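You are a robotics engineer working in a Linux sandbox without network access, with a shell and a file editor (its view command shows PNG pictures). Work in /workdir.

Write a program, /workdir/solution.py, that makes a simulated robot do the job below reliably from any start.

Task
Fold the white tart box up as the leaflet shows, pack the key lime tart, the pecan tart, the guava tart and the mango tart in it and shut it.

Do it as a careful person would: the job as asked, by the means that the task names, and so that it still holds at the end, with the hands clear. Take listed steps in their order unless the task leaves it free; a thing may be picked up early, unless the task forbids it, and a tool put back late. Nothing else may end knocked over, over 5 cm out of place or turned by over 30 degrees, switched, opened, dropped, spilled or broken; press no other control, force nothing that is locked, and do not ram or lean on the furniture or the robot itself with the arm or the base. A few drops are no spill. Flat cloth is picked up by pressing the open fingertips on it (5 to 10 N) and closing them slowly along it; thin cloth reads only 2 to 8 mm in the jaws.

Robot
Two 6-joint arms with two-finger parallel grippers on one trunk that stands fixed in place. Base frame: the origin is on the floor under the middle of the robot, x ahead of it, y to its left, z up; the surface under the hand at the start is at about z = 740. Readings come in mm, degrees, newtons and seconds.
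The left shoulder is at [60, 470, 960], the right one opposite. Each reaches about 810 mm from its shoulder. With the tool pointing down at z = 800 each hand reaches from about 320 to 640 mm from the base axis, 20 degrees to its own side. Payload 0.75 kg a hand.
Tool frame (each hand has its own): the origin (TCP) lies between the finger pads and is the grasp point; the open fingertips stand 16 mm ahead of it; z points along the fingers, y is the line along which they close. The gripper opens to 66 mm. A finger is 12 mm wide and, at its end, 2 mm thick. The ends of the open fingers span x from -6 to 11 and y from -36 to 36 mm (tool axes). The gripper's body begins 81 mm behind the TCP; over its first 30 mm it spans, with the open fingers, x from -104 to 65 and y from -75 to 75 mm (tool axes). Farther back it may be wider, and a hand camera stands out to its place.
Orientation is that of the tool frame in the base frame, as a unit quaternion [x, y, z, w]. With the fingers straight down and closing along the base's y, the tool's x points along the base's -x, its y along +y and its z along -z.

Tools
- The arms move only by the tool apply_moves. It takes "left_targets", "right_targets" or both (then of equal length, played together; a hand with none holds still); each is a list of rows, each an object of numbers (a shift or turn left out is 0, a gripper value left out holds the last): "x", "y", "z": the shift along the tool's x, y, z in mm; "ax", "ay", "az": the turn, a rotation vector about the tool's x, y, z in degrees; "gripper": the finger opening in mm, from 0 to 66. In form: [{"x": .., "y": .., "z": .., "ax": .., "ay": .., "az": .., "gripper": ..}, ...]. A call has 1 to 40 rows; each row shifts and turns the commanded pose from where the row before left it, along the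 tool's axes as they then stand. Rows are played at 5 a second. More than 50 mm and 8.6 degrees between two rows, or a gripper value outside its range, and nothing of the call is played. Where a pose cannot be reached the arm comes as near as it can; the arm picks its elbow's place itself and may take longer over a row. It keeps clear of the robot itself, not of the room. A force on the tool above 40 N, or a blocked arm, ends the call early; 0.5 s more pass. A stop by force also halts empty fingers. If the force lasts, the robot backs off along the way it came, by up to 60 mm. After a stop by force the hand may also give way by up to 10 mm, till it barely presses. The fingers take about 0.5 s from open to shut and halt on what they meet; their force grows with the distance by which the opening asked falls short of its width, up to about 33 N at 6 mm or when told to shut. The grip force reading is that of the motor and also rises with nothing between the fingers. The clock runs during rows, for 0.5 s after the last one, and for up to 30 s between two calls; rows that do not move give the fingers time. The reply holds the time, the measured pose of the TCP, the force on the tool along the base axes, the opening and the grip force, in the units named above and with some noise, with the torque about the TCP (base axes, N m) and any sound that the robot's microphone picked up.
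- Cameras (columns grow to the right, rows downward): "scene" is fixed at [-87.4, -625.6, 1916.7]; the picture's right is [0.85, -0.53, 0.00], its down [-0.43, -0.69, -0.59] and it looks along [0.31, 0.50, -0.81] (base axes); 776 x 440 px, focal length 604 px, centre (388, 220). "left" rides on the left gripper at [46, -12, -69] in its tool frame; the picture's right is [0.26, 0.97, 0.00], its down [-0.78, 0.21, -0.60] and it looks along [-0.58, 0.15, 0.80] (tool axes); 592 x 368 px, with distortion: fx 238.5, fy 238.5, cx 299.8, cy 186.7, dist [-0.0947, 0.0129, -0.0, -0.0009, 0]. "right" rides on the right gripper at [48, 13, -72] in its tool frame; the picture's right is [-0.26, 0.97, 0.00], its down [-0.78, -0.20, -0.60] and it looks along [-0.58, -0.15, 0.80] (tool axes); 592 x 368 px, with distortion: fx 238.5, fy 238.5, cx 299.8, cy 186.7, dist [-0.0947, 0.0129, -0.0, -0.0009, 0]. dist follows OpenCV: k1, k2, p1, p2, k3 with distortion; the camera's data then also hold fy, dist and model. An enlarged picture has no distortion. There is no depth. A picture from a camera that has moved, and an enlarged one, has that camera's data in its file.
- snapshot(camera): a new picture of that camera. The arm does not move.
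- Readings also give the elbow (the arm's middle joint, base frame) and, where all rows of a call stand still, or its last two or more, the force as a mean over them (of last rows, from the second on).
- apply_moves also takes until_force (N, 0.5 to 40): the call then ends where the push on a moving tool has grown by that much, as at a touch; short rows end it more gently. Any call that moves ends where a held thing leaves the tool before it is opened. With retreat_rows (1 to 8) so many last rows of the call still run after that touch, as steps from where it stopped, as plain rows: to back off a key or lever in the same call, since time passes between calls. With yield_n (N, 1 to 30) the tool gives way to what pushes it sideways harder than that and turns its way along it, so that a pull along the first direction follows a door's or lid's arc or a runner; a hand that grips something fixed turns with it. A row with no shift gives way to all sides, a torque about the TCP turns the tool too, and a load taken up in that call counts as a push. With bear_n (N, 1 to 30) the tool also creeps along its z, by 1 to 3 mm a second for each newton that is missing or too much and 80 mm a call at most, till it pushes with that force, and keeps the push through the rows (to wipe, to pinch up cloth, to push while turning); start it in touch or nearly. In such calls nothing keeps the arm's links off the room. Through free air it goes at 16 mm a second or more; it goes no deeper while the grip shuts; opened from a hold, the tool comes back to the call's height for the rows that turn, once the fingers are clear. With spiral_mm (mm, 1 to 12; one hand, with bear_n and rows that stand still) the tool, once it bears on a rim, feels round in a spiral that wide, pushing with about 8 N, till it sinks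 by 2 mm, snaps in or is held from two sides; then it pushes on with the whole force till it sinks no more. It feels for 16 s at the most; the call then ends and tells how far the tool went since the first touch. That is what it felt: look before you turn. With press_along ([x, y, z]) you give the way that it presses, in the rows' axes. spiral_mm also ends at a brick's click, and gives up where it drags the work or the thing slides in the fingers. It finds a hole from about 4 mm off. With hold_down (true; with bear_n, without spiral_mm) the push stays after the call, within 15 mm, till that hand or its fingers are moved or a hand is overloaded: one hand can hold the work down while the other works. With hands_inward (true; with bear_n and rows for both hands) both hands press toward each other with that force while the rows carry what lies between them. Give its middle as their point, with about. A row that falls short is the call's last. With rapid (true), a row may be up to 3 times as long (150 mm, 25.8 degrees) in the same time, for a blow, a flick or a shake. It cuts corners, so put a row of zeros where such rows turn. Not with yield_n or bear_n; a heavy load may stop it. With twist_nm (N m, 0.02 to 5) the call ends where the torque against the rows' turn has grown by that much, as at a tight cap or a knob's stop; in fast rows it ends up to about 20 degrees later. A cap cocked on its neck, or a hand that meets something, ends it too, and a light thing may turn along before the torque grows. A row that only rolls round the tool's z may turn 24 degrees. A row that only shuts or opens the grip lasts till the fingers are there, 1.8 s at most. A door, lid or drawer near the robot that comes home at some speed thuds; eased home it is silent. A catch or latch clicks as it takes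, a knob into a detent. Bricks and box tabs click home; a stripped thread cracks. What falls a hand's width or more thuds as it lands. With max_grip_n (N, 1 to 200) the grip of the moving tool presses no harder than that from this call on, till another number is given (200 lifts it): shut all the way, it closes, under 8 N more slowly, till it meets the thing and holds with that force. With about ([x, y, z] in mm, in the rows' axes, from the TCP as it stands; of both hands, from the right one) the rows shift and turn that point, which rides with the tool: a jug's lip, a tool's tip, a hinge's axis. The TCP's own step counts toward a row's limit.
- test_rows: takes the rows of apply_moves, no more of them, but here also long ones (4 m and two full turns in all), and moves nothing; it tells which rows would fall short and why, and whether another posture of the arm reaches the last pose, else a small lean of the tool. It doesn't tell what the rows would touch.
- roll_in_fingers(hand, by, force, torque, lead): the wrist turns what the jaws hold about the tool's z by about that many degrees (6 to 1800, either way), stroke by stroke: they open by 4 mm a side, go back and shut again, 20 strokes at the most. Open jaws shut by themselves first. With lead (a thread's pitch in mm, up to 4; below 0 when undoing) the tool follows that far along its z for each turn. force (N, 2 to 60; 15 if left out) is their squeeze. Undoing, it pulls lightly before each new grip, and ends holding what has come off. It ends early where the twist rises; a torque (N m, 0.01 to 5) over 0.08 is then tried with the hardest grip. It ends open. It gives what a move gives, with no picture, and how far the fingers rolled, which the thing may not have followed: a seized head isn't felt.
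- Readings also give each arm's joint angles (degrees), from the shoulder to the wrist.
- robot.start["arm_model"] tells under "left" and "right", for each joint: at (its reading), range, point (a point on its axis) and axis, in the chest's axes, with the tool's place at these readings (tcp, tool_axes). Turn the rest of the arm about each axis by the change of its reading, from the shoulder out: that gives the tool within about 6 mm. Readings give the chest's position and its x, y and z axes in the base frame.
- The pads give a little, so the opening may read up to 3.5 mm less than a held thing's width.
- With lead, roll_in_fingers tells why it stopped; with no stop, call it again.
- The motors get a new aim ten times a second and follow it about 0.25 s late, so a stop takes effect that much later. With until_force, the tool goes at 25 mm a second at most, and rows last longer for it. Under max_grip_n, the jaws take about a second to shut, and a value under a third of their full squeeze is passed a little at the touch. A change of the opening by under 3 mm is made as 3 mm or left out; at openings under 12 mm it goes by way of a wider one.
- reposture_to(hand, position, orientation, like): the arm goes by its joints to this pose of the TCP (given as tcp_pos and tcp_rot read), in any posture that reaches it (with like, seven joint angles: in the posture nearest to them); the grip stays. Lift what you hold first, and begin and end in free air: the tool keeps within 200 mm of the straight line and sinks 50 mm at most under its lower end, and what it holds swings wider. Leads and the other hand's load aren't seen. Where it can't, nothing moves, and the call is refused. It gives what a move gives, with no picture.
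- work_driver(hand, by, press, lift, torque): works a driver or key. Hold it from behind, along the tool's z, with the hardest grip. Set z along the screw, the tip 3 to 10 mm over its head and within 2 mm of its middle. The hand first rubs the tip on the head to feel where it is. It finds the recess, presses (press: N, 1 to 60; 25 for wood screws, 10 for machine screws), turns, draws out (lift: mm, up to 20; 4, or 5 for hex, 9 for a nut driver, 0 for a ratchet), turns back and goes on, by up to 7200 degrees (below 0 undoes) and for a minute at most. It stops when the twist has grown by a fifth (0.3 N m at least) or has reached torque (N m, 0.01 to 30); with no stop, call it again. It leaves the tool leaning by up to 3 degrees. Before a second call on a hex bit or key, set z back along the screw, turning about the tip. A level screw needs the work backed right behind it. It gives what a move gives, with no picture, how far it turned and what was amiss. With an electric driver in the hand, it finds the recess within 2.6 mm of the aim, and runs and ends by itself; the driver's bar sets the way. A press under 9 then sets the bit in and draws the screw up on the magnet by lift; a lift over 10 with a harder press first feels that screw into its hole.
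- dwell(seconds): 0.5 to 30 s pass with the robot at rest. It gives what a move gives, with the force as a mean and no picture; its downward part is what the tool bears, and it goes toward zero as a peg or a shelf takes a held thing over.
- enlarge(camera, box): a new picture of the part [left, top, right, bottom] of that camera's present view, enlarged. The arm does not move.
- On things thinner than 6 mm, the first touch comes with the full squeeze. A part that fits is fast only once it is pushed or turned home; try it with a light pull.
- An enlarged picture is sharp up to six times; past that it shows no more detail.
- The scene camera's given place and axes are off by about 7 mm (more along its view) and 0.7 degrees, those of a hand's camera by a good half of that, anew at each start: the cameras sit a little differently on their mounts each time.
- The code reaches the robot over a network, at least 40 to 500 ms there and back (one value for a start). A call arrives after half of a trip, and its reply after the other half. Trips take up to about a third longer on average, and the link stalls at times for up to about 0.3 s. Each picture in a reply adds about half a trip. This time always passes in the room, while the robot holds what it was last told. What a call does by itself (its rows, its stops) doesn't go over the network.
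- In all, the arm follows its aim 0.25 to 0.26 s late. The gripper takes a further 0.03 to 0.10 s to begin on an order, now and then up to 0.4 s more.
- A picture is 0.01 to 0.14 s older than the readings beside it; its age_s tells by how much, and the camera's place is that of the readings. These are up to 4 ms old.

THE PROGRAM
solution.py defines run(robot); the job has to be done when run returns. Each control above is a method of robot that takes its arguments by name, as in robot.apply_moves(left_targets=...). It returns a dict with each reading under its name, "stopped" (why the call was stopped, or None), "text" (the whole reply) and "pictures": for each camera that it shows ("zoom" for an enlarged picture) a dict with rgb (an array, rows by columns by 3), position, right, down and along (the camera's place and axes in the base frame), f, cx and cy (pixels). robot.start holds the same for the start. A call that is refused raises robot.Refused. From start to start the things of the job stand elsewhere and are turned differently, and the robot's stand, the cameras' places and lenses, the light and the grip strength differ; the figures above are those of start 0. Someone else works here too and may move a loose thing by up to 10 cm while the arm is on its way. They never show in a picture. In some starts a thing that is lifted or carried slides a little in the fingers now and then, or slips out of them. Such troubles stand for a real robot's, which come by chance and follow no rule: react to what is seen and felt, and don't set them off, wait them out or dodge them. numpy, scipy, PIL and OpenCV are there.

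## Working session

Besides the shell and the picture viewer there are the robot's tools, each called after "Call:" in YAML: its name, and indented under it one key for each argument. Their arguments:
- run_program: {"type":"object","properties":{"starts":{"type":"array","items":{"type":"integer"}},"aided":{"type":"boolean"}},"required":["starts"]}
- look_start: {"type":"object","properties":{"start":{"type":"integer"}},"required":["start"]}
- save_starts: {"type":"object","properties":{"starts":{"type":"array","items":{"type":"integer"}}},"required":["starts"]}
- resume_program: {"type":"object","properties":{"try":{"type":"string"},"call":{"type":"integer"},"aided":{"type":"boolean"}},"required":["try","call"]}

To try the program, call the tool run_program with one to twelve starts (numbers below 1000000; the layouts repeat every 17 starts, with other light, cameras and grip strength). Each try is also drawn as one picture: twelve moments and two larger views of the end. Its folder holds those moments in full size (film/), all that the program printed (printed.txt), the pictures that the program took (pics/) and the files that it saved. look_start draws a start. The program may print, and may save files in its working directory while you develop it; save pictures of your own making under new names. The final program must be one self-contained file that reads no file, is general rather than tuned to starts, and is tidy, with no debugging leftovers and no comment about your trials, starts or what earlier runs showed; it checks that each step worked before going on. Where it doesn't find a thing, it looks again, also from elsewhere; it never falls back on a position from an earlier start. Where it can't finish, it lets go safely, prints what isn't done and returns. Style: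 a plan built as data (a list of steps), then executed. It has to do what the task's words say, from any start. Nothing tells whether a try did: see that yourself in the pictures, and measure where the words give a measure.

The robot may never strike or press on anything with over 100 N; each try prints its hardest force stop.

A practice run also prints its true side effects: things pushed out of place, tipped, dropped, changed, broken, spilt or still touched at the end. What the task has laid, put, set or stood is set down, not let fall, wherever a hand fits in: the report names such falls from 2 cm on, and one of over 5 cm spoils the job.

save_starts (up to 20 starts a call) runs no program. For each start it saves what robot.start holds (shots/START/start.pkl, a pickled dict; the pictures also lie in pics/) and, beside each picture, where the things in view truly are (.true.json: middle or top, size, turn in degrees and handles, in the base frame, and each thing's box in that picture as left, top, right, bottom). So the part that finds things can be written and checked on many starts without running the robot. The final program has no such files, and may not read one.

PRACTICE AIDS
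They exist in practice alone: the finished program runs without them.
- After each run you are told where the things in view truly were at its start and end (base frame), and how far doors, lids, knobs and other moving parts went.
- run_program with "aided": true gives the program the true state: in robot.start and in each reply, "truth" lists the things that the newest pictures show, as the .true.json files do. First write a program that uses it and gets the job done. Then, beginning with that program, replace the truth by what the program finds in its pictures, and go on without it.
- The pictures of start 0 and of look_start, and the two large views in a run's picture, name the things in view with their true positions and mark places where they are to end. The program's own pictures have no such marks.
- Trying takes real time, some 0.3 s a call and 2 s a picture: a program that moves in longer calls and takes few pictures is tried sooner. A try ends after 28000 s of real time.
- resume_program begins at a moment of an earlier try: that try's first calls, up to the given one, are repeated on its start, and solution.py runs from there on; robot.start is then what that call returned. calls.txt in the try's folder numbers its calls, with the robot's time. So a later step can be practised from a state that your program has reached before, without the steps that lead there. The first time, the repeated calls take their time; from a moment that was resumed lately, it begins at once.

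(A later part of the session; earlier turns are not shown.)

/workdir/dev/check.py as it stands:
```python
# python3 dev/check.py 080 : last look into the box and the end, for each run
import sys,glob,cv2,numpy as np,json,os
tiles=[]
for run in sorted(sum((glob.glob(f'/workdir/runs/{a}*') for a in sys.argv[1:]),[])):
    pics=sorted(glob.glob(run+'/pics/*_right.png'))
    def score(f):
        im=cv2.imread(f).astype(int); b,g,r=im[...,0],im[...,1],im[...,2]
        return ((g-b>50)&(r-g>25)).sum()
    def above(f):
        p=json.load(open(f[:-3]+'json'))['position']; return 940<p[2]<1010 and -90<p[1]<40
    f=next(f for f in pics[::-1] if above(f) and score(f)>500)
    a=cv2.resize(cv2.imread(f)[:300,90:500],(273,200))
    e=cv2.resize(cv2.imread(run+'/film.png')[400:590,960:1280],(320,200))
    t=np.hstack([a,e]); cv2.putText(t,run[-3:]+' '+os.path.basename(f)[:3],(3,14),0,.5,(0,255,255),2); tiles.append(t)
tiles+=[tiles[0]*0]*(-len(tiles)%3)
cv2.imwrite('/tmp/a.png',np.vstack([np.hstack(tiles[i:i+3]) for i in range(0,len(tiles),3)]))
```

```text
truly, at the start (base frame, mm): white tart box middle [295.0, 148.0, 741.0], turned 10.0 degrees; key lime tart middle [427.0, -334.0, 754.0], turned 34.0 degrees; white tart box inside top [295.0, 150.0, 743.0], turned 10.0 degrees; pecan tart middle [496.0, -289.0, 754.0], turned 59.0 degrees; guava tart middle [382.0, -266.0, 754.0], turned 84.0 degrees; mango tart middle [450.0, -220.0, 754.0], turned 109.0 degrees; white tart box front wall middle [314.0, 42.0, 741.0], turned to -0.0 degrees (shut 90.0, open 0.0); white tart box wall top middle [320.0, 12.0, 741.0], turned to -0.0 degrees (shut 90.0, open 0.0); white tart box inner wall middle [325.0, -17.0, 741.0], turned to -0.0 degrees (shut 90.0, open 0.0); white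 tart box right front ear middle [430.0, 63.0, 741.0], turned to -0.0 degrees (shut 90.0, open 0.0); white tart box right side middle [411.0, 169.0, 741.0], turned to 0.0 degrees (shut 90.0, open 0.0); white tart box left front ear middle [198.0, 21.0, 741.0], turned to -0.0 degrees (shut 90.0, open 0.0); small baking tin middle [439.0, -277.0, 744.0], turned 34.0 degrees; white tart box left side middle [179.0, 127.0, 741.0], turned to 0.0 degrees (shut 90.0, open 0.0); white tart box back wall middle [276.0, 255.0, 741.0], turned to -0.0 degrees (shut 90.0, open 0.0); white tart box right back ear middle [392.0, 275.0, 741.0], turned to 0.0 degrees (shut 90.0, open 0.0)
truly, at the end (base frame, mm): white tart box inside top [354.0, 6.0, 743.0], turned -9.0 degrees; small baking tin middle [439.0, -277.0, 744.0], turned 34.0 degrees; white tart box wall top middle [341.0, -73.0, 794.0], turned to 93.9 degrees (shut 90.0, open 0.0); white tart box back wall middle [367.0, 86.0, 768.0], turned to 87.7 degrees (shut 90.0, open 0.0); white tart box front wall middle [341.0, -76.0, 768.0], turned to 89.5 degrees (shut 90.0, open 0.0); white tart box inner wall middle [342.0, -69.0, 768.0], turned to 85.3 degrees (shut 90.0, open 0.0); white tart box lid flap middle [343.0, -65.0, 769.0], turned to 86.1 degrees (shut 90.0, open 0.0)
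truly, parts that move: white tart box front wall turns from 90 (shut) to 0 (open) degrees: -0 at the start, -2.2 to 90.5 on the way, 89.5 at the end; white tart box wall top turns from 90 (shut) to 0 (open) degrees: -0 at the start, -0.2 to 97.6 on the way, 93.9 at the end; white tart box inner wall turns from 90 (shut) to 0 (open) degrees: -0 at the start, -0 to 110.1 on the way, 85.3 at the end; white tart box right front ear turns from 90 (shut) to 0 (open) degrees: -0 at the start, -72.1 to 150 on the way, 89.6 at the end; white tart box right side turns from 90 (shut) to 0 (open) degrees: 0 at the start, 0 to 159.1 on the way, 89.9 at the end; white tart box left front ear turns from 90 (shut) to 0 (open) degrees: -0 at the start, -69.7 to 151.2 on the way, 89.6 at the end; white tart box left side turns from 90 (shut) to 0 (open) degrees: 0 at the start, 0 to 158.3 on the way, 89.9 at the end; white tart box back wall turns from 90 (shut) to 0 (open) degrees: -0 at the start, -1.4 to 90.5 on the way, 87.7 at the end
The box is folded, packed and shut.

start 411: the program ran to its end; ended at 1083 s after 519 calls; force stops 0; side effects: none; picture: runs/092_start411/film.png
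truly, at the start (base frame, mm): white tart box middle [311.0, 51.0, 741.0], turned 20.0 degrees; key lime tart middle [386.0, -344.0, 754.0], turned 90.0 degrees; white tart box inside top [311.0, 53.0, 743.0], turned 20.0 degrees; pecan tart middle [385.0, -262.0, 754.0], turned 115.0 degrees; guava tart middle [304.0, -344.0, 754.0], turned 140.0 degrees; mango tart middle [303.0, -262.0, 754.0], turned 165.0 degrees; white tart box front wall middle [349.0, -50.0, 741.0], turned to -0.0 degrees (shut 90.0, open 0.0); white tart box left side middle [200.0, 10.0, 741.0], turned to 0.0 degrees (shut 90.0, open 0.0); white tart box wall top middle [359.0, -78.0, 741.0], turned to -0.0 degrees (shut 90.0, open 0.0); white tart box left front ear middle [238.0, -90.0, 741.0], turned to -0.0 degrees (shut 90.0, open 0.0); white tart box inner wall middle [369.0, -106.0, 741.0], turned to -0.0 degrees (shut 90.0, open 0.0); white tart box back wall middle [274.0, 153.0, 741.0], turned to -0.0 degrees (shut 90.0, open 0.0); white tart box right side middle [422.0, 92.0, 741.0], turned to 0.0 degrees (shut 90.0, open 0.0); white tart box right front ear middle [459.0, -9.0, 741.0], turned to -0.0 degrees (shut 90.0, open 0.0); white tart box left back ear middle [163.0, 111.0, 741.0], turned to 0.0 degrees (shut 90.0, open 0.0); small baking tin middle [344.0, -303.0, 744.0], turned 90.0 degrees
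truly, at the end (base frame, mm): white tart box inside top [348.0, 7.0, 743.0], turned -9.0 degrees; small baking tin middle [344.0, -303.0, 744.0], turned 90.0 degrees; white tart box wall top middle [335.0, -73.0, 794.0], turned to 94.2 degrees (shut 90.0, open 0.0); white tart box back wall middle [361.0, 87.0, 768.0], turned to 87.6 degrees (shut 90.0, open 0.0); white tart box front wall middle [335.0, -76.0, 768.0], turned to 89.5 degrees (shut 90.0, open 0.0); white tart box lid flap middle [337.0, -65.0, 774.0], turned to 87.8 degrees (shut 90.0, open 0.0); white tart box inner wall middle [336.0, -69.0, 768.0], turned to 85.0 degrees (shut 90.0, open 0.0); white tart box lid middle [349.0, 12.0, 795.0], turned to 91.8 degrees (shut 90.0, open 0.0)
truly, parts that move: white tart box front wall turns from 90 (shut) to 0 (open) degrees: -0 at the start, -0.8 to 90.5 on the way, 89.5 at the end; white tart box left side turns from 90 (shut) to 0 (open) degrees: 0 at the start, 0 to 158.8 on the way, 89.9 at the end; white tart box wall top turns from 90 (shut) to 0 (open) degrees: -0 at the start, -0.1 to 98.3 on the way, 94.2 at the end; white tart box left front ear turns from 90 (shut) to 0 (open) degrees: -0 at the start, -71.2 to 152.9 on the way, 89.6 at the end; white tart box inner wall turns from 90 (shut) to 0 (open) degrees: -0 at the start, -0 to 111.2 on the way, 85 at the end; white tart box back wall turns from 90 (shut) to 0 (open) degrees: -0 at the start, -0.9 to 90.5 on the way, 87.6 at the end; white tart box right side turns from 90 (shut) to 0 (open) degrees: 0 at the start, 0 to 159.1 on the way, 90 at the end; white tart box right front ear turns from 90 (shut) to 0 (open) degrees: -0 at the start, -72.2 to 152.4 on the way, 89.6 at the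 end
The box is folded, packed and shut.
```

```bash
cd /workdir; cp solution.py /tmp/solution_v3.py; cp -r src /tmp/src_v3; python3 dev/check.py 092
```

```text
(no output)
```

View /tmp/a.png

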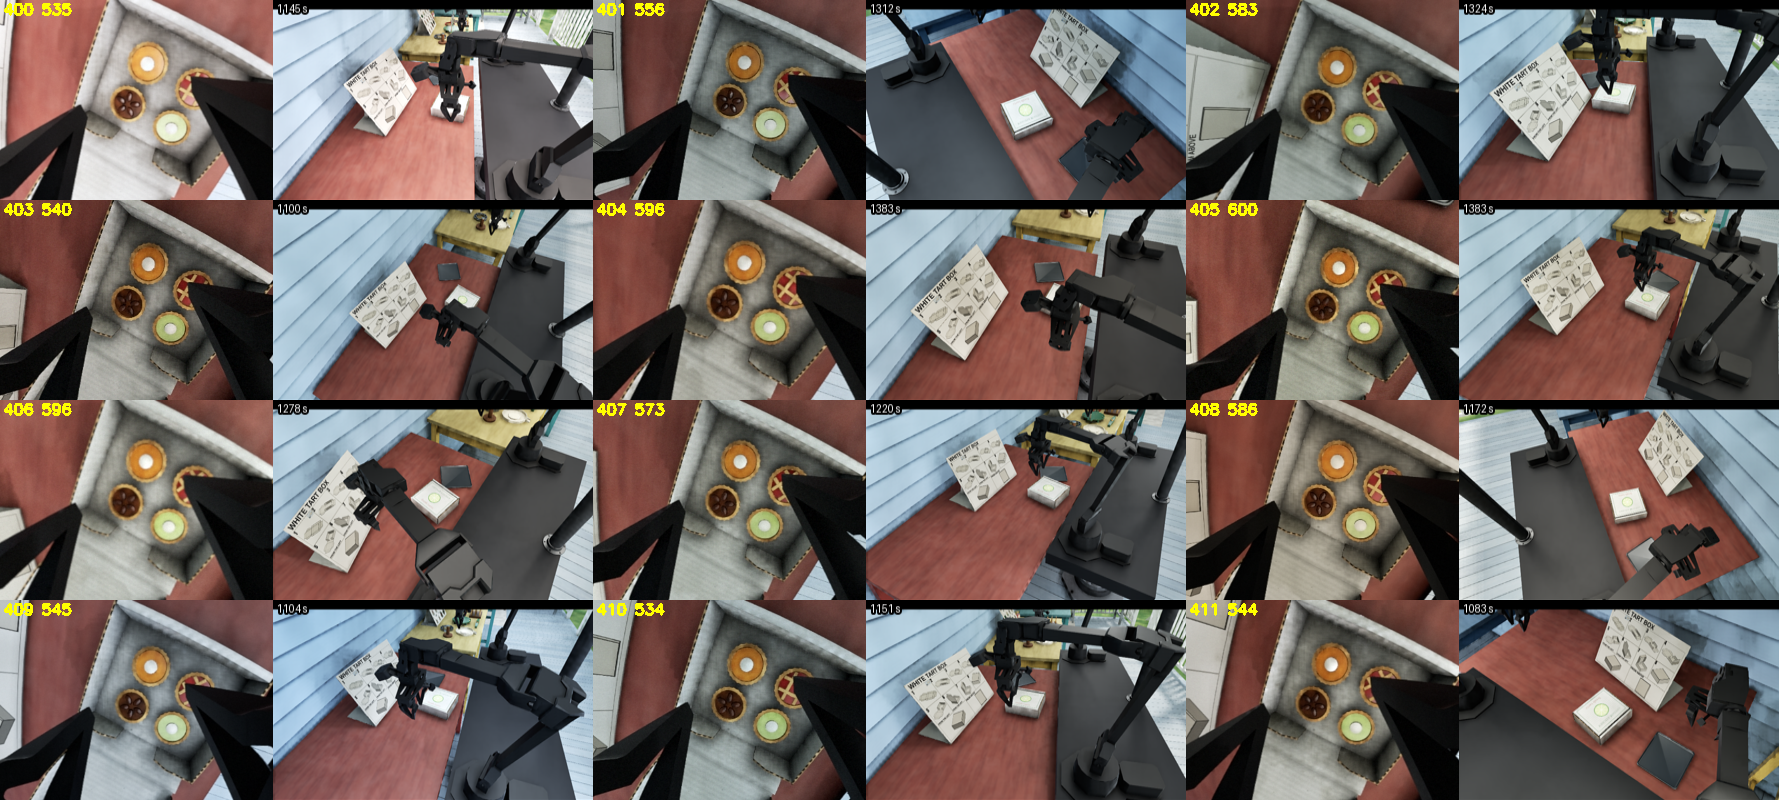

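```bash
cd /workdir; grep -n -i "stop" runs/092_start408/calls.txt | cut -c1-300; head -3 runs/092_start408/calls.txt | cut -c1-300; ls runs/092_start408; cat runs/081_start4005/printed.txt; grep -il "passed its limit" runs/0[6-9]*/printed.txt; grep -h "passed its limit" runs/0[6-9]*/printed.txt | cut -c1-130
```

```text
1 0.1 s snapshot
2 1.7 s snapshot
3 5.5 s apply_moves
calls.txt
film
film.png
pics
printed.txt
solution.py
roll the inner wall over: stopped in row 20 (left hand): the force on the tool passed its limit at 41 N (the readings are from after the stop); the commanded pose is now the measured one
The box is folded, packed and shut.
runs/064_start0/printed.txt
runs/064_start16/printed.txt
runs/064_start8/printed.txt
runs/070_start10/printed.txt
runs/070_start14/printed.txt
runs/070_start28/printed.txt
runs/070_start7/printed.txt
runs/072_start14/printed.txt
runs/075_start110/printed.txt
runs/075_start113/printed.txt
runs/075_start114/printed.txt
runs/076_start103/printed.txt
runs/077_start200/printed.txt
runs/078_start236/printed.txt
runs/081_start4005/printed.txt
runs/092_start408/printed.txt
shut the lid: stopped in row 6 (left hand): the force on the tool passed its limit at 40 N (the readings are from after the stop);
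roll the inner wall over: stopped in row 1 (left hand): the force on the tool passed its limit at 46 N (the readings are from afte
roll the inner wall over: stopped in row 1 (left hand): the force on the tool passed its limit at 43 N (the readings are from afte
roll the inner wall over: stopped in row 1 (left hand): the force on the tool passed its limit at 43 N (the readings are from afte
shut the lid: stopped in row 6 (right hand): the force on the tool passed its limit at 40 N (the readings are from after the stop)
crease a wing: stopped in row 5 (right hand): the force on the tool passed its limit at 40 N (the readings are from after the stop
crease a wing: stopped in row 7 (right hand): the force on the tool passed its limit at 42 N (the readings are from after the stop
crease a wing: stopped in row 5 (right hand): the force on the tool passed its limit at 40 N (the readings are from after the stop
crease a wing: stopped in row 5 (right hand): the force on the tool passed its limit at 40 N (the readings are from after the stop
crease a wing: stopped in row 7 (right hand): the force on the tool passed its limit at 40 N (the readings are from after the stop
crease a wing: stopped in row 7 (right hand): the force on the tool passed its limit at 41 N (the readings are from after the stop
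raise a side: stopped in row 26 (left hand): the force on the tool passed its limit at 40 N (the readings are from after the stop)
raise a side: stopped in row 26 (left hand): the force on the tool passed its limit at 40 N (the readings are from after the stop)
roll the inner wall over: stopped in row 10 (right hand): the force on the tool passed its limit at 40 N (the readings are from af
crease a wing: stopped in row 8 (right hand): the force on the tool passed its limit at 40 N (the readings are from after the stop
crease a wing: stopped in row 8 (right hand): the force on the tool passed its limit at 40 N (the readings are from after the stop
crease a wing: stopped in row 9 (right hand): the force on the tool passed its limit at 40 N (the readings are from after the stop
crease a wing: stopped in row 6 (right hand): the force on the tool passed its limit at 40 N (the readings are from after the stop
shut the lid: stopped in row 4 (right hand): the force on the tool passed its limit at 40 N (the readings are from after the stop)
fold the flap in: stopped in row 20 (left hand): the force on the tool passed its limit at 40 N (the readings are from after the s
fold the flap in: stopped in row 20 (left hand): the force on the tool passed its limit at 40 N (the readings are from after the s
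roll the inner wall over: stopped in row 9 (right hand): the force on the tool passed its limit at 40 N (the readings are from aft
roll the inner wall over: stopped in row 1 (left hand): the force on the tool passed its limit at 44 N (the readings are from afte
raise a side: stopped in row 3 (right hand): the force on the tool passed its limit at 40 N (the readings are from after the stop)
roll the inner wall over: stopped in row 10 (right hand): the force on the tool passed its limit at 40 N (the readings are from af
roll the inner wall over: stopped in row 20 (left hand): the force on the tool passed its limit at 41 N (the readings are from aft
roll the inner wall over: stopped in row 20 (left hand): the force on the tool passed its limit at 40 N (the readings are from aft
```

```bash
cd /workdir; ls runs/092_start408/film; awk '$2>560 && $2<800 {printf "%s:%s%s ", $1, int($2), substr($4,1,1)}' runs/092_start408/calls.txt; echo; grep -A22 "STEP 15" runs/091_start321/log.txt | cut -c1-170; ls runs/092_start408/pics | grep png | sed -n 240,330p | tr '\n' ' '
```

```text
00_0s.png
01_36s.png
02_83s.png
03_126s.png
04_195s.png
05_283s.png
06_393s.png
07_553s.png
08_763s.png
09_895s.png
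10_1050s.png
11_1172s.png
250:561a 251:564a 252:565a 253:565s 254:565s 255:572a 256:573a 257:573s 258:575a 259:576a 260:577a 261:578a 262:579a 263:580a 264:581a 265:584a 266:587a 267:587s 268:587s 269:590a 270:590s 271:591a 272:593a 273:596a 274:597a 275:601a 276:606a 277:607a 278:608a 279:611a 280:612a 281:613a 282:616a 283:618a 284:620a 285:621s 286:621s 287:626a 288:629a 289:629s 290:630a 291:632a 292:633a 293:633a 294:634a 295:636a 296:637a 297:640a 298:642a 299:642s 300:643s 301:645a 302:645s 303:647a 304:649a 305:651a 306:652a 307:655a 308:658a 309:659a 310:660a 311:664a 312:668a 313:670a 314:673a 315:675a 316:678a 317:680a 318:680s 319:680s 320:684a 321:687a 322:687s 323:688a 324:690a 325:693a 326:696a 327:698a 328:700a 329:701s 330:701s 331:704a 332:707a 333:708s 334:709a 335:710a 336:712a 337:715d 338:718a 339:719a 340:721a 341:721s 342:722s 343:726a 344:732a 345:735a 346:735s 347:737a 348:738a 349:742a 350:744a 351:747a 352:753a 353:757d 354:762a 355:763a 356:765a 357:766a 358:769a 359:774a 360:774s 361:774s 362:783a 363:783s 364:784a 365:787a 366:795a 367:796a 368:797s 369:798a 370:799a 
#291 t=655 STEP 15 roll the inner wall over
#291 t=655 CARRY [351.2 149.7  -8.4] -> [351.2 149.7  -8.4]
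#292 t=661    go R [  58.1 -527.1  299.1] e=[ 1.4  0.1 -0.9] w=66.1 | x=347 y=150 yaw=-9
#293 t=665    go L [-91.2  31.8  92.9] e=[0.2 1.8 1.4] w=50.0 | x=347 y=150 yaw=-8
#294 t=665   refine box left 0.88/123 [349.7 151.3  -8.4] moved [-1.4  1.5  0. ] err side-=-3.1 x=+2.7 y=+1.1 yaw=+0.1
#295 t=666    go L [-91.5  30.9  34.6] e=[-0.1  0.9  1.1] w=50.0 | x=347 y=150 yaw=-8
#296 t=668    go L [-91.8  31.4  33.2] e=[-0.4  1.4 -0.3] w=2.0 | x=347 y=150 yaw=-8
#297 t=668    go L [-91.8  31.3  33.2] e=[-0.4  1.3 -0.3] w=2.0 | x=347 y=150 yaw=-8
#298 t=669    go L [-91.8  31.3  33.2] e=[-0.4  1.3 -0.3] w=2.0 | x=347 y=150 yaw=-8
#299 t=670    go L [-92.1  31.3  33.1] e=[-0.7  1.3 -0.4] w=2.0 | x=347 y=150 yaw=-8
#300 t=671    go L [-91.9  29.3  33.8] e=[-0.5 -0.7  0.3] w=1.8 | x=347 y=149 yaw=-8
#301 t=672    go L [-90.5  28.1  34.1] e=[ 0.9 -1.9  0.6] w=35.8 | x=347 y=149 yaw=-8
#302 t=674    go L [-90.6  28.5  91. ] e=[ 0.8 -1.5 -0.5] w=35.8 | x=347 y=149 yaw=-8
#303 t=677    go R [  46.4 -124.4  155.2] e=[ 2.7 -2.2  1.6] w=66.1 | x=347 y=149 yaw=-8
#304 t=679    go L [  8.9  75.4 175.3] e=[-1.5  0.  -2.3] w=65.9 | x=347 y=149 yaw=-8
#306 t=679   fit(44) 0.93/349 x=351.2 y=147.7 yaw=-8.3 [] err side-=-3.1 x=+4.5 y=-1.0 yaw=-0.1 0.5s
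#307 t=683    go L [ 3.7 24.4 85.1] e=[ 0.7 -0.6  1.1] w=0.0 | x=347 y=149 yaw=-8
#308 t=683   refine box left 0.95/36 [350.4 147.7  -8.6] moved [-0.8  0.  -0.3] err side-=-3.1 x=+3.7 y=-1.0 yaw=-0.4
#309 t=685    go L [ 3.2 25.1 15.7] e=[0.2 0.1 0.7] w=0.0 | x=347 y=149 yaw=-8
#310 t=687    go L [ 3.4 24.7  2.7] e=[ 0.4 -0.3 -1.3] w=0.0 | x=348 y=148 yaw=-8
#311 t=691    go R [   0.6 -202.7   53.5] e=[-2.4 -0.1 -2.4] w=66.1 | x=348 y=148 yaw=-8
#312 t=692    go R [   2.8 -190.2   39.3] e=[-0.2 -0.7 -0.6] w=66.1 | x=348 y=148 yaw=-8
#313 t=695    go R [  0.4 -92.4  83.2] e=[-2.6  2.7  1.7] w=26.8 | front=90 x=348 y=148 yaw=-8
```

```bash
cd /workdir; grep -A45 "STEP 15" runs/091_start321/log.txt | tail -25 | cut -c1-170; ls runs/092_start408/pics | grep png | sed -n 50,100p | tr '\n' ' '; echo; awk '$1>=215 && $1<=260 {printf "%s:%s%s ", $1, int($2), substr($4,1,1)}' runs/092_start408/calls.txt
```

```text
#312 t=692    go R [   2.8 -190.2   39.3] e=[-0.2 -0.7 -0.6] w=66.1 | x=348 y=148 yaw=-8
#313 t=695    go R [  0.4 -92.4  83.2] e=[-2.6  2.7  1.7] w=26.8 | front=90 x=348 y=148 yaw=-8
#314 t=700 TEXT ['stopped in row 20 (right hand): the held thing left the tool; the commanded pose is now the measured one']
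#315 t=702    go L [ 3.7 24.7  2.7] e=[ 0.7 -0.3 -1.3] w=0.0 | front=90 rim=98 inner=29 x=348 y=148 yaw=-8
#316 t=703    go R [  2.1 -67.3  28.7] e=[-0.9  1.5  5. ] w=34.2 | front=90 rim=98 inner=32 x=348 y=148 yaw=-8
#316 t=703    go R [  2.1 -67.3  28.7] e=[-0.9  1.5  5. ] w=34.2 | front=90 rim=98 inner=32 x=348 y=148 yaw=-8
#317 t=706    go L [  2.4  70.4 111.2] e=[-0.6  0.4 -3.8] w=0.0 | front=90 rim=98 inner=35 x=348 y=148 yaw=-8
#318 t=708 TEXT ['stopped in row 4 (right hand): the held thing left the tool; the commanded pose is now the measured one']
#319 t=711    go R [   1.5 -146.2   12.4] e=[-1.5 -2.  -5.6] w=33.5 | front=90 rim=98 inner=58 x=337 y=73 yaw=-8
#319 t=711    go R [   1.5 -146.2   12.4] e=[-1.5 -2.  -5.6] w=33.5 | front=90 rim=98 inner=58 x=337 y=73 yaw=-8
#320 t=713    go R [   2.1 -152.4   13.6] e=[-0.9 -2.4 -4.4] w=8.3 | front=90 rim=70 inner=110 x=337 y=76 yaw=-8
#321 t=716 TEXT ['heard: click, click']
#321 t=716    go R [   2.1 -153.7    2.1] e=[-0.9 -3.7 -0.9] w=9.0 | front=90 rim=81 inner=100 x=336 y=75 yaw=-8
#322 t=719    go R [   3.4 -148.3   80.6] e=[ 0.4  1.7 -4.4] w=30.1 | front=90 rim=81 inner=98 x=336 y=75 yaw=-8
#323 t=721    go R [  40.3 -138.4  146.3] e=[-1.7 -3.6  2.1] w=66.1 | x=336 y=75 yaw=-8
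#324 t=723    go L [ 13.4  88.1 170. ] e=[ 1.1  0.5 -4.5] w=66.1 | x=336 y=75 yaw=-8
#326 t=723   fit(44) 0.93/279 x=341.1 y=75.5 yaw=-7.9 front=89.5 ['63/0.95'] err side-=-3.7 x=+4.8 y=+0.5 yaw=-0.1 0.6s
#326 t=723   -> ok 
#326 t=723 STEP 16 click the tabs in
#326 t=723   -> ok 
#326 t=723 STEP 17 press the front wall home
#327 t=726    go L [-54.7 299.1 302.9] e=[-1.9 -1.   2.9] w=66.1 | x=336 y=75 yaw=-8
#328 t=730    go R [ -0.5 -77.2 103.3] e=[-0.5 -2.2 -1.7] w=66.1 | x=336 y=75 yaw=-8
#329 t=730   refine box right 0.89/172 [340.9  75.4  -8.1] moved [-0.1 -0.1 -0.2] err side-=-3.7 x=+4.7 y=+0.5 yaw=-0.3
#330 t=731    go R [ -0.1 -75.   80. ] e=[-0.1  0.   0. ] w=66.1 | x=336 y=75 yaw=-8
175_left.png 178_right.png 182_left.png 195_right.png 196_left.png 199_right.png 200_left.png 202_right.png 206_left.png 218_right.png 219_left.png 223_left.png 233_right.png 234_left.png 237_right.png 238_left.png 242_right.png 246_left.png 258_right.png 259_left.png 261_left.png 265_right.png 278_right.png 279_left.png 283_left.png 293_right.png 294_left.png 297_left.png 308_right.png 309_left.png 311_left.png 327_right.png 328_left.png 331_left.png 341_right.png 342_left.png 344_left.png 361_right.png 362_left.png 366_right.png 373_right.png 374_left.png 377_right.png 386_right.png 387_left.png 391_right.png 406_right.png 407_left.png 409_right.png 414_left.png 426_right.png 
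215:496a 216:497a 217:499a 218:503a 219:506a 220:506s 221:506s 222:509a 223:509s 224:510a 225:512a 226:516a 227:516s 228:517a 229:520a 230:524a 231:527a 232:529a 233:533a 234:535d 235:539a 236:541a 237:543a 238:545a 239:545s 240:546s 241:549a 242:552a 243:553s 244:554a 245:555a 246:556a 247:557a 248:558a 249:559a 250:561a 251:564a 252:565a 253:565s 254:565s 255:572a 256:573a 257:573s 258:575a 259:576a 260:577a 
```

Call:
run_program:
  starts: [412,413,414,415,416,423,440,433,52713,190004,777777,912345]

```text
start 412: the program ran to its end; ended at 1239 s after 521 calls; force stops 0; side effects: none; picture: runs/093_start412/film.png
truly, at the start (base frame, mm): white tart box middle [425.0, 145.0, 741.0], turned -8.0 degrees; key lime tart middle [466.0, -343.0, 754.0], turned 149.0 degrees; white tart box inside top [425.0, 147.0, 743.0], turned -8.0 degrees; pecan tart middle [395.0, -301.0, 754.0], turned 174.0 degrees; guava tart middle [424.0, -413.0, 754.0], turned -161.0 degrees; mango tart middle [354.0, -372.0, 754.0], turned -136.0 degrees; small baking tin middle [410.0, -357.0, 744.0], turned 149.0 degrees; white tart box left front ear middle [294.0, 54.0, 741.0], turned to -0.0 degrees (shut 90.0, open 0.0); white tart box wall top middle [407.0, 8.0, 741.0], turned to -0.0 degrees (shut 90.0, open 0.0); white tart box inner wall middle [403.0, -21.0, 741.0], turned to -0.0 degrees (shut 90.0, open 0.0); white tart box front wall middle [411.0, 38.0, 741.0], turned to -0.0 degrees (shut 90.0, open 0.0); white tart box left side middle [308.0, 161.0, 741.0], turned to 0.0 degrees (shut 90.0, open 0.0); white tart box left back ear middle [322.0, 267.0, 741.0], turned to 0.0 degrees (shut 90.0, open 0.0); white tart box right front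 ear middle [528.0, 23.0, 741.0], turned to -0.0 degrees (shut 90.0, open 0.0); white tart box back wall middle [439.0, 253.0, 741.0], turned to -0.0 degrees (shut 90.0, open 0.0); white tart box right side middle [542.0, 130.0, 741.0], turned to 0.0 degrees (shut 90.0, open 0.0)
truly, at the end (base frame, mm): white tart box inside top [347.0, 17.0, 743.0], turned -9.0 degrees; small baking tin middle [410.0, -357.0, 744.0], turned 149.0 degrees; white tart box wall top middle [335.0, -62.0, 794.0], turned to 92.1 degrees (shut 90.0, open 0.0); white tart box back wall middle [359.0, 97.0, 768.0], turned to 87.7 degrees (shut 90.0, open 0.0); white tart box front wall middle [334.0, -65.0, 768.0], turned to 89.5 degrees (shut 90.0, open 0.0); white tart box inner wall middle [335.0, -58.0, 768.0], turned to 87.1 degrees (shut 90.0, open 0.0); white tart box lid flap middle [336.0, -54.0, 771.0], turned to 86.8 degrees (shut 90.0, open 0.0)
truly, parts that move: white tart box left front ear turns from 90 (shut) to 0 (open) degrees: -0 at the start, -72.6 to 153.2 on the way, 89.6 at the end; white tart box wall top turns from 90 (shut) to 0 (open) degrees: -0 at the start, -0.1 to 97.8 on the way, 92.1 at the end; white tart box inner wall turns from 90 (shut) to 0 (open) degrees: -0 at the start, -0 to 110.1 on the way, 87.1 at the end; white tart box front wall turns from 90 (shut) to 0 (open) degrees: -0 at the start, -2.1 to 90.5 on the way, 89.5 at the end; white tart box left side turns from 90 (shut) to 0 (open) degrees: 0 at the start, 0 to 159.2 on the way, 90 at the end; white tart box left back ear turns from 90 (shut) to 0 (open) degrees: 0 at the start, -72.5 to 153.3 on the way, 89.5 at the end; white tart box right front ear turns from 90 (shut) to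 0 (open) degrees: -0 at the start, -74.5 to 150.9 on the way, 89.6 at the end; white tart box back wall turns from 90 (shut) to 0 (open) degrees: -0 at the start, -1.4 to 90.5 on the way, 87.7 at the end
fold a wing in: the box seems to have moved
The box is folded, packed and shut.

start 413: the program ran to its end; ended at 1327 s after 568 calls; force stops 0; side effects: none; picture: runs/093_start413/film.png
truly, at the start (base frame, mm): white tart box middle [361.0, 247.0, 741.0], turned 9.0 degrees; key lime tart middle [376.0, -49.0, 754.0], turned -137.0 degrees; white tart box inside top [361.0, 249.0, 743.0], turned 9.0 degrees; pecan tart middle [316.0, -105.0, 754.0], turned -112.0 degrees; guava tart middle [432.0, -109.0, 754.0], turned -87.0 degrees; mango tart middle [372.0, -165.0, 754.0], turned -62.0 degrees; white tart box left front ear middle [261.0, 123.0, 741.0], turned to -0.0 degrees (shut 90.0, open 0.0); white tart box front wall middle [378.0, 140.0, 741.0], turned to -0.0 degrees (shut 90.0, open 0.0); white tart box left side middle [244.0, 230.0, 741.0], turned to 0.0 degrees (shut 90.0, open 0.0); white tart box wall top middle [382.0, 111.0, 741.0], turned to -0.0 degrees (shut 90.0, open 0.0); small baking tin middle [374.0, -107.0, 744.0], turned -137.0 degrees; white tart box inner wall middle [386.0, 82.0, 741.0], turned to -0.0 degrees (shut 90.0, open 0.0); white tart box right front ear middle [494.0, 159.0, 741.0], turned to -0.0 degrees (shut 90.0, open 0.0); white tart box left back ear middle [229.0, 336.0, 741.0], turned to 0.0 degrees (shut 90.0, open 0.0); white tart box back wall middle [345.0, 355.0, 741.0], turned to -0.0 degrees (shut 90.0, open 0.0); white tart box right side middle [478.0, 265.0,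 741.0], turned to 0.0 degrees (shut 90.0, open 0.0)
truly, at the end (base frame, mm): white tart box back wall middle [381.0, 196.0, 768.0], turned to 87.6 degrees (shut 90.0, open 0.0); white tart box lid middle [368.0, 121.0, 794.0], turned to 92.5 degrees (shut 90.0, open 0.0); white tart box left lid wing middle [282.0, 133.0, 774.0], turned to 93.1 degrees (shut 90.0, open 0.0); white tart box left side middle [276.0, 130.0, 768.0], turned to 89.9 degrees (shut 90.0, open 0.0); small baking tin middle [375.0, -105.0, 744.0], turned -139.0 degrees; white tart box right side middle [456.0, 98.0, 768.0], turned to 89.9 degrees (shut 90.0, open 0.0); white tart box wall top middle [353.0, 37.0, 794.0], turned to 93.8 degrees (shut 90.0, open 0.0); white tart box lid flap middle [354.0, 45.0, 772.0], turned to 87.2 degrees (shut 90.0, open 0.0); tart box leaflet middle [689.0, 258.0, 873.0], turned -86.0 degrees; white tart box inner wall middle [353.0, 41.0, 768.0], turned to 85.4 degrees (shut 90.0, open 0.0)
truly, parts that move: white tart box left front ear turns from 90 (shut) to 0 (open) degrees: -0 at the start, -72.3 to 152 on the way, 89.6 at the end; white tart box front wall turns from 90 (shut) to 0 (open) degrees: -0 at the start, -0.6 to 90.5 on the way, 89.5 at the end; white tart box left side turns from 90 (shut) to 0 (open) degrees: 0 at the start, 0 to 159.1 on the way, 89.9 at the end; white tart box wall top turns from 90 (shut) to 0 (open) degrees: -0 at the start, -0.2 to 98 on the way, 93.8 at the end; white tart box inner wall turns from 90 (shut) to 0 (open) degrees: -0 at the start, -0 to 111.3 on the way, 85.4 at the end; white tart box right front ear turns from 90 (shut) to 0 (open) degrees: -0 at the start, -74.2 to 152.1 on the way,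 89.6 at the end; white tart box left back ear turns from 90 (shut) to 0 (open) degrees: 0 at the start, -72.2 to 153.2 on the way, 89.5 at the end; white tart box back wall turns from 90 (shut) to 0 (open) degrees: -0 at the start, -0.8 to 90.5 on the way, 87.6 at the end
The box is folded, packed and shut.

start 414: the program ran to its end; ended at 1198 s after 563 calls; force stops 0; side effects: none; picture: runs/093_start414/film.png
truly, at the start (base frame, mm): white tart box middle [417.0, 76.0, 741.0], turned 1.0 degrees; key lime tart middle [526.0, -199.0, 754.0], turned 166.0 degrees; white tart box inside top [417.0, 78.0, 743.0], turned 1.0 degrees; pecan tart middle [446.0, -179.0, 754.0], turned -169.0 degrees; guava tart middle [506.0, -278.0, 754.0], turned -144.0 degrees; mango tart middle [427.0, -259.0, 754.0], turned -119.0 degrees; white tart box left side middle [299.0, 74.0, 741.0], turned to 0.0 degrees (shut 90.0, open 0.0); white tart box left front ear middle [301.0, -34.0, 741.0], turned to -0.0 degrees (shut 90.0, open 0.0); white tart box front wall middle [419.0, -32.0, 741.0], turned to -0.0 degrees (shut 90.0, open 0.0); white tart box wall top middle [420.0, -62.0, 741.0], turned to -0.0 degrees (shut 90.0, open 0.0); white tart box left back ear middle [297.0, 181.0, 741.0], turned to 0.0 degrees (shut 90.0, open 0.0); white tart box back wall middle [415.0, 184.0, 741.0], turned to -0.0 degrees (shut 90.0, open 0.0); white tart box inner wall middle [421.0, -91.0, 741.0], turned to -0.0 degrees (shut 90.0, open 0.0); white tart box right side middle [535.0, 79.0, 741.0], turned to 0.0 degrees (shut 90.0, open 0.0); small baking tin middle [476.0, -229.0, 744.0], turned 166.0 degrees; white tart box right front ear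 middle [537.0, -29.0, 741.0], turned to -0.0 degrees (shut 90.0, open 0.0)
truly, at the end (base frame, mm): white tart box inside top [349.0, 12.0, 743.0], turned -10.0 degrees; small baking tin middle [476.0, -229.0, 744.0], turned 166.0 degrees; white tart box wall top middle [335.0, -67.0, 794.0], turned to 94.0 degrees (shut 90.0, open 0.0); white tart box back wall middle [362.0, 92.0, 768.0], turned to 87.7 degrees (shut 90.0, open 0.0); white tart box front wall middle [334.0, -70.0, 768.0], turned to 89.5 degrees (shut 90.0, open 0.0); white tart box inner wall middle [336.0, -63.0, 768.0], turned to 85.2 degrees (shut 90.0, open 0.0); white tart box lid flap middle [336.0, -59.0, 768.0], turned to 85.9 degrees (shut 90.0, open 0.0)
truly, parts that move: white tart box left side turns from 90 (shut) to 0 (open) degrees: 0 at the start, 0 to 158.7 on the way, 89.9 at the end; white tart box left front ear turns from 90 (shut) to 0 (open) degrees: -0 at the start, -71.2 to 152.2 on the way, 89.6 at the end; white tart box front wall turns from 90 (shut) to 0 (open) degrees: -0 at the start, -4.3 to 90.5 on the way, 89.5 at the end; white tart box wall top turns from 90 (shut) to 0 (open) degrees: -0 at the start, -0.1 to 97.7 on the way, 94 at the end; white tart box left back ear turns from 90 (shut) to 0 (open) degrees: 0 at the start, -71.2 to 153.5 on the way, 89.5 at the end; white tart box back wall turns from 90 (shut) to 0 (open) degrees: -0 at the start, -1.4 to 90.5 on the way, 87.7 at the end; white tart box inner wall turns from 90 (shut) to 0 (open) degrees: -0 at the start, -0 to 110.4 on the way, 85.2 at the end; white tart box right side turns from 90 (shut) to 0 (open) degrees: 0 at the start, 0 to 159.5 on the way, 90 at the end
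pack the guava tart: the tart seems to have moved
The box is folded, packed and shut.

start 415: the program ran to its end; ended at 1415 s after 578 calls; force stops 0; side effects: none; picture: runs/093_start415/film.png
truly, at the start (base frame, mm): white tart box middle [312.0, 229.0, 741.0], turned 13.0 degrees; key lime tart middle [439.0, -184.0, 754.0], turned 96.0 degrees; white tart box inside top [312.0, 231.0, 743.0], turned 13.0 degrees; pecan tart middle [431.0, -102.0, 754.0], turned 121.0 degrees; guava tart middle [358.0, -193.0, 754.0], turned 146.0 degrees; mango tart middle [349.0, -111.0, 754.0], turned 171.0 degrees; small baking tin middle [394.0, -147.0, 744.0], turned 96.0 degrees; white tart box left front ear middle [220.0, 98.0, 741.0], turned to -0.0 degrees (shut 90.0, open 0.0); white tart box front wall middle [335.0, 123.0, 741.0], turned to -0.0 degrees (shut 90.0, open 0.0); white tart box wall top middle [342.0, 94.0, 741.0], turned to -0.0 degrees (shut 90.0, open 0.0); white tart box inner wall middle [348.0, 66.0, 741.0], turned to -0.0 degrees (shut 90.0, open 0.0); white tart box left side middle [197.0, 203.0, 741.0], turned to 0.0 degrees (shut 90.0, open 0.0); white tart box right front ear middle [451.0, 150.0, 741.0], turned to -0.0 degrees (shut 90.0, open 0.0); white tart box right side middle [427.0, 255.0, 741.0], turned to 0.0 degrees (shut 90.0, open 0.0); white tart box left back ear middle [173.0, 308.0, 741.0], turned to 0.0 degrees (shut 90.0, open 0.0); white tart box back wall middle [288.0, 335.0, 741.0], turned to -0.0 degrees (shut 90.0, open 0.0)
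truly, at the end (base frame, mm): white tart box inside top [355.0, 64.0, 743.0], turned -10.0 degrees; white tart box back wall middle [369.0, 144.0, 768.0], turned to 87.6 degrees (shut 90.0, open 0.0); small baking tin middle [398.0, -148.0, 744.0], turned 96.0 degrees; white tart box lid middle [356.0, 69.0, 794.0], turned to 92.6 degrees (shut 90.0, open 0.0); white tart box left lid wing middle [271.0, 82.0, 774.0], turned to 92.2 degrees (shut 90.0, open 0.0); white tart box left side middle [265.0, 79.0, 768.0], turned to 90.1 degrees (shut 90.0, open 0.0); tart box leaflet middle [717.0, 356.0, 873.0], turned -87.0 degrees
truly, parts that move: white tart box left front ear turns from 90 (shut) to 0 (open) degrees: -0 at the start, -74.8 to 153 on the way, 89.6 at the end; white tart box front wall turns from 90 (shut) to 0 (open) degrees: -0 at the start, -0.9 to 90.5 on the way, 89.5 at the end; white tart box wall top turns from 90 (shut) to 0 (open) degrees: -0 at the start, -0.1 to 98.3 on the way, 93.9 at the end; white tart box inner wall turns from 90 (shut) to 0 (open) degrees: -0 at the start, -0 to 112.1 on the way, 85.3 at the end; white tart box left side turns from 90 (shut) to 0 (open) degrees: 0 at the start, 0 to 159.9 on the way, 90.1 at the end; white tart box right front ear turns from 90 (shut) to 0 (open) degrees: -0 at the start, -74.5 to 150.9 on the way, 89.6 at the end; white tart box right side turns from 90 (shut) to 0 (open) degrees: 0 at the start, 0 to 159.8 on the way, 90.1 at the end; white tart box left back ear turns from 90 (shut) to 0 (open) degrees: 0 at the start, -74.7 to 153.2 on the way, 89.5 at the end
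The box is folded, packed and shut.

start 416: the program ran to its end; ended at 1141 s after 543 calls; force stops 0; side effects: none; picture: runs/093_start416/film.png
truly, at the start (base frame, mm): white tart box middle [410.0, 144.0, 741.0], turned -167.0 degrees; key lime tart middle [540.0, -378.0, 754.0], turned 82.0 degrees; white tart box inside top [410.0, 142.0, 743.0], turned -167.0 degrees; pecan tart middle [552.0, -297.0, 754.0], turned 107.0 degrees; guava tart middle [459.0, -366.0, 754.0], turned 132.0 degrees; mango tart middle [471.0, -285.0, 754.0], turned 157.0 degrees; small baking tin middle [505.0, -332.0, 744.0], turned 82.0 degrees; white tart box lid flap middle [481.0, -158.0, 741.0], turned to 0.0 degrees (shut 90.0, open 0.0); white tart box right back ear middle [319.0, 12.0, 741.0], turned to 0.0 degrees (shut 90.0, open 0.0); white tart box right side middle [295.0, 117.0, 741.0], turned to 0.0 degrees (shut 90.0, open 0.0); white tart box right lid wing middle [354.0, -90.0, 741.0], turned to 0.0 degrees (shut 90.0, open 0.0); white tart box back wall middle [434.0, 38.0, 741.0], turned to -0.0 degrees (shut 90.0, open 0.0); white tart box right front ear middle [270.0, 221.0, 741.0], turned to -0.0 degrees (shut 90.0, open 0.0); white tart box lid middle [458.0, -62.0, 741.0], turned to 0.0 degrees (shut 90.0, open 0.0); white tart box front wall middle [385.0, 249.0, 741.0], turned to -0.0 degrees (shut 90.0, open 0.0); white tart box wall top middle [378.0, 278.0, 741.0], turned to -0.0 degrees (shut 90.0, open 0.0)
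truly, at the end (base frame, mm): white tart box inside top [350.0, 14.0, 743.0], turned -9.0 degrees; small baking tin middle [505.0, -332.0, 744.0], turned 82.0 degrees; white tart box wall top middle [337.0, -66.0, 794.0], turned to 93.9 degrees (shut 90.0, open 0.0); white tart box back wall middle [363.0, 94.0, 768.0], turned to 87.6 degrees (shut 90.0, open 0.0); white tart box front wall middle [337.0, -69.0, 768.0], turned to 89.5 degrees (shut 90.0, open 0.0); white tart box lid flap middle [339.0, -57.0, 773.0], turned to 87.5 degrees (shut 90.0, open 0.0); white tart box inner wall middle [338.0, -62.0, 768.0], turned to 85.3 degrees (shut 90.0, open 0.0); white tart box lid middle [351.0, 19.0, 795.0], turned to 92.1 degrees (shut 90.0, open 0.0)
truly, parts that move: white tart box lid flap turns from 90 (shut) to 0 (open) degrees: 0 at the start, -17 to 96.3 on the way, 87.5 at the end; white tart box right back ear turns from 90 (shut) to 0 (open) degrees: 0 at the start, -69.6 to 153.3 on the way, 89.5 at the end; white tart box right side turns from 90 (shut) to 0 (open) degrees: 0 at the start, 0 to 159.3 on the way, 89.9 at the end; white tart box right lid wing turns from 90 (shut) to 0 (open) degrees: 0 at the start, 0 to 162 on the way, 94 at the end; white tart box back wall turns from 90 (shut) to 0 (open) degrees: -0 at the start, -1.2 to 90.5 on the way, 87.6 at the end; white tart box right front ear turns from 90 (shut) to 0 (open) degrees: -0 at the start, -72.9 to 150.2 on the way, 89.6 at the end; white tart box lid turns from 90 (shut) to 0 (open) degrees: 0 at the start, -0.8 to 92.1 on the way, 92.1 at the end; white tart box front wall turns from 90 (shut) to 0 (open) degrees: -0 at the start, -0.4 to 90.5 on the way, 89.5 at the end
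The box is folded, packed and shut.

start 423: the program ran to its end; ended at 1367 s after 604 calls; force stops 0; side effects: none; picture: runs/093_start423/film.png
truly, at the start (base frame, mm): white tart box middle [333.0, 292.0, 741.0], turned -155.0 degrees; key lime tart middle [408.0, -203.0, 754.0], turned 126.0 degrees; white tart box inside top [333.0, 291.0, 743.0], turned -155.0 degrees; pecan tart middle [360.0, -136.0, 754.0], turned 151.0 degrees; guava tart middle [342.0, -251.0, 754.0], turned 176.0 degrees; mango tart middle [294.0, -184.0, 754.0], turned -159.0 degrees; small baking tin middle [351.0, -193.0, 744.0], turned 126.0 degrees; white tart box right back ear middle [270.0, 145.0, 741.0], turned to 0.0 degrees (shut 90.0, open 0.0); white tart box right lid wing middle [325.0, 52.0, 741.0], turned to 0.0 degrees (shut 90.0, open 0.0); white tart box back wall middle [378.0, 194.0, 741.0], turned to -0.0 degrees (shut 90.0, open 0.0); white tart box lid middle [421.0, 100.0, 741.0], turned to 0.0 degrees (shut 90.0, open 0.0); white tart box right side middle [225.0, 243.0, 741.0], turned to 0.0 degrees (shut 90.0, open 0.0); white tart box lid flap middle [462.0, 11.0, 741.0], turned to 0.0 degrees (shut 90.0, open 0.0); white tart box left lid wing middle [520.0, 142.0, 741.0], turned to 0.0 degrees (shut 90.0, open 0.0); white tart box left back ear middle [485.0, 244.0, 741.0], turned to 0.0 degrees (shut 90.0, open 0.0); white tart box left side middle [440.0, 341.0, 741.0], turned to 0.0 degrees (shut 90.0, open 0.0)
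truly, at the end (base frame, mm): white tart box inside top [350.0, 33.0, 743.0], turned -11.0 degrees; small baking tin middle [355.0, -194.0, 744.0], turned 126.0 degrees; tart box leaflet middle [626.0, 359.0, 873.0], turned -73.0 degrees; white tart box back wall middle [365.0, 112.0, 768.0], turned to 87.7 degrees (shut 90.0, open 0.0); white tart box wall top middle [335.0, -46.0, 794.0], turned to 94.6 degrees (shut 90.0, open 0.0); white tart box lid middle [351.0, 38.0, 792.0], turned to 93.8 degrees (shut 90.0, open 0.0); white tart box left lid wing middle [265.0, 52.0, 772.0], turned to 90.0 degrees (shut 90.0, open 0.0); white tart box front wall middle [334.0, -49.0, 768.0], turned to 89.5 degrees (shut 90.0, open 0.0); white tart box left side middle [260.0, 49.0, 768.0], turned to 90.0 degrees (shut 90.0, open 0.0); white tart box inner wall middle [335.0, -42.0, 768.0], turned to 84.6 degrees (shut 90.0, open 0.0); white tart box lid flap middle [336.0, -38.0, 768.0], turned to 86.0 degrees (shut 90.0, open 0.0)
truly, parts that move: white tart box right back ear turns from 90 (shut) to 0 (open) degrees: 0 at the start, -67.9 to 153.4 on the way, 89.5 at the end; white tart box right lid wing turns from 90 (shut) to 0 (open) degrees: 0 at the start, 0 to 158.2 on the way, 90.6 at the end; white tart box back wall turns from 90 (shut) to 0 (open) degrees: -0 at the start, -1.4 to 90.5 on the way, 87.7 at the end; white tart box lid turns from 90 (shut) to 0 (open) degrees: 0 at the start, -4.9 to 93.8 on the way, 93.8 at the end; white tart box right side turns from 90 (shut) to 0 (open) degrees: 0 at the start, 0 to 159.5 on the way, 90 at the end; white tart box lid flap turns from 90 (shut) to 0 (open) degrees: 0 at the start, -18.5 to 98.9 on the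 way, 86 at the end; white tart box left lid wing turns from 90 (shut) to 0 (open) degrees: 0 at the start, 0 to 160.1 on the way, 90 at the end; white tart box left back ear turns from 90 (shut) to 0 (open) degrees: 0 at the start, -72.3 to 153.5 on the way, 89.5 at the end
crease a wing: the box seems to have moved
The box is folded, packed and shut.

start 440: the program ran to its end; ended at 1454 s after 583 calls; force stops 0; side effects: none; picture: runs/093_start440/film.png
truly, at the start (base frame, mm): white tart box middle [333.0, 292.0, 741.0], turned -155.0 degrees; key lime tart middle [408.0, -203.0, 754.0], turned 126.0 degrees; white tart box inside top [333.0, 290.0, 743.0], turned -155.0 degrees; pecan tart middle [360.0, -136.0, 754.0], turned 151.0 degrees; guava tart middle [342.0, -251.0, 754.0], turned 176.0 degrees; mango tart middle [294.0, -184.0, 754.0], turned -159.0 degrees; white tart box right lid wing middle [325.0, 52.0, 741.0], turned to 0.0 degrees (shut 90.0, open 0.0); white tart box lid middle [421.0, 100.0, 741.0], turned to 0.0 degrees (shut 90.0, open 0.0); white tart box right back ear middle [270.0, 145.0, 741.0], turned to 0.0 degrees (shut 90.0, open 0.0); small baking tin middle [351.0, -193.0, 744.0], turned 126.0 degrees; white tart box back wall middle [378.0, 194.0, 741.0], turned to -0.0 degrees (shut 90.0, open 0.0); white tart box lid flap middle [462.0, 11.0, 741.0], turned to 0.0 degrees (shut 90.0, open 0.0); white tart box left lid wing middle [520.0, 142.0, 741.0], turned to 0.0 degrees (shut 90.0, open 0.0); white tart box right side middle [225.0, 243.0, 741.0], turned to 0.0 degrees (shut 90.0, open 0.0); white tart box left back ear middle [485.0, 244.0, 741.0], turned to 0.0 degrees (shut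 90.0, open 0.0); white tart box left side middle [440.0, 341.0, 741.0], turned to 0.0 degrees (shut 90.0, open 0.0)
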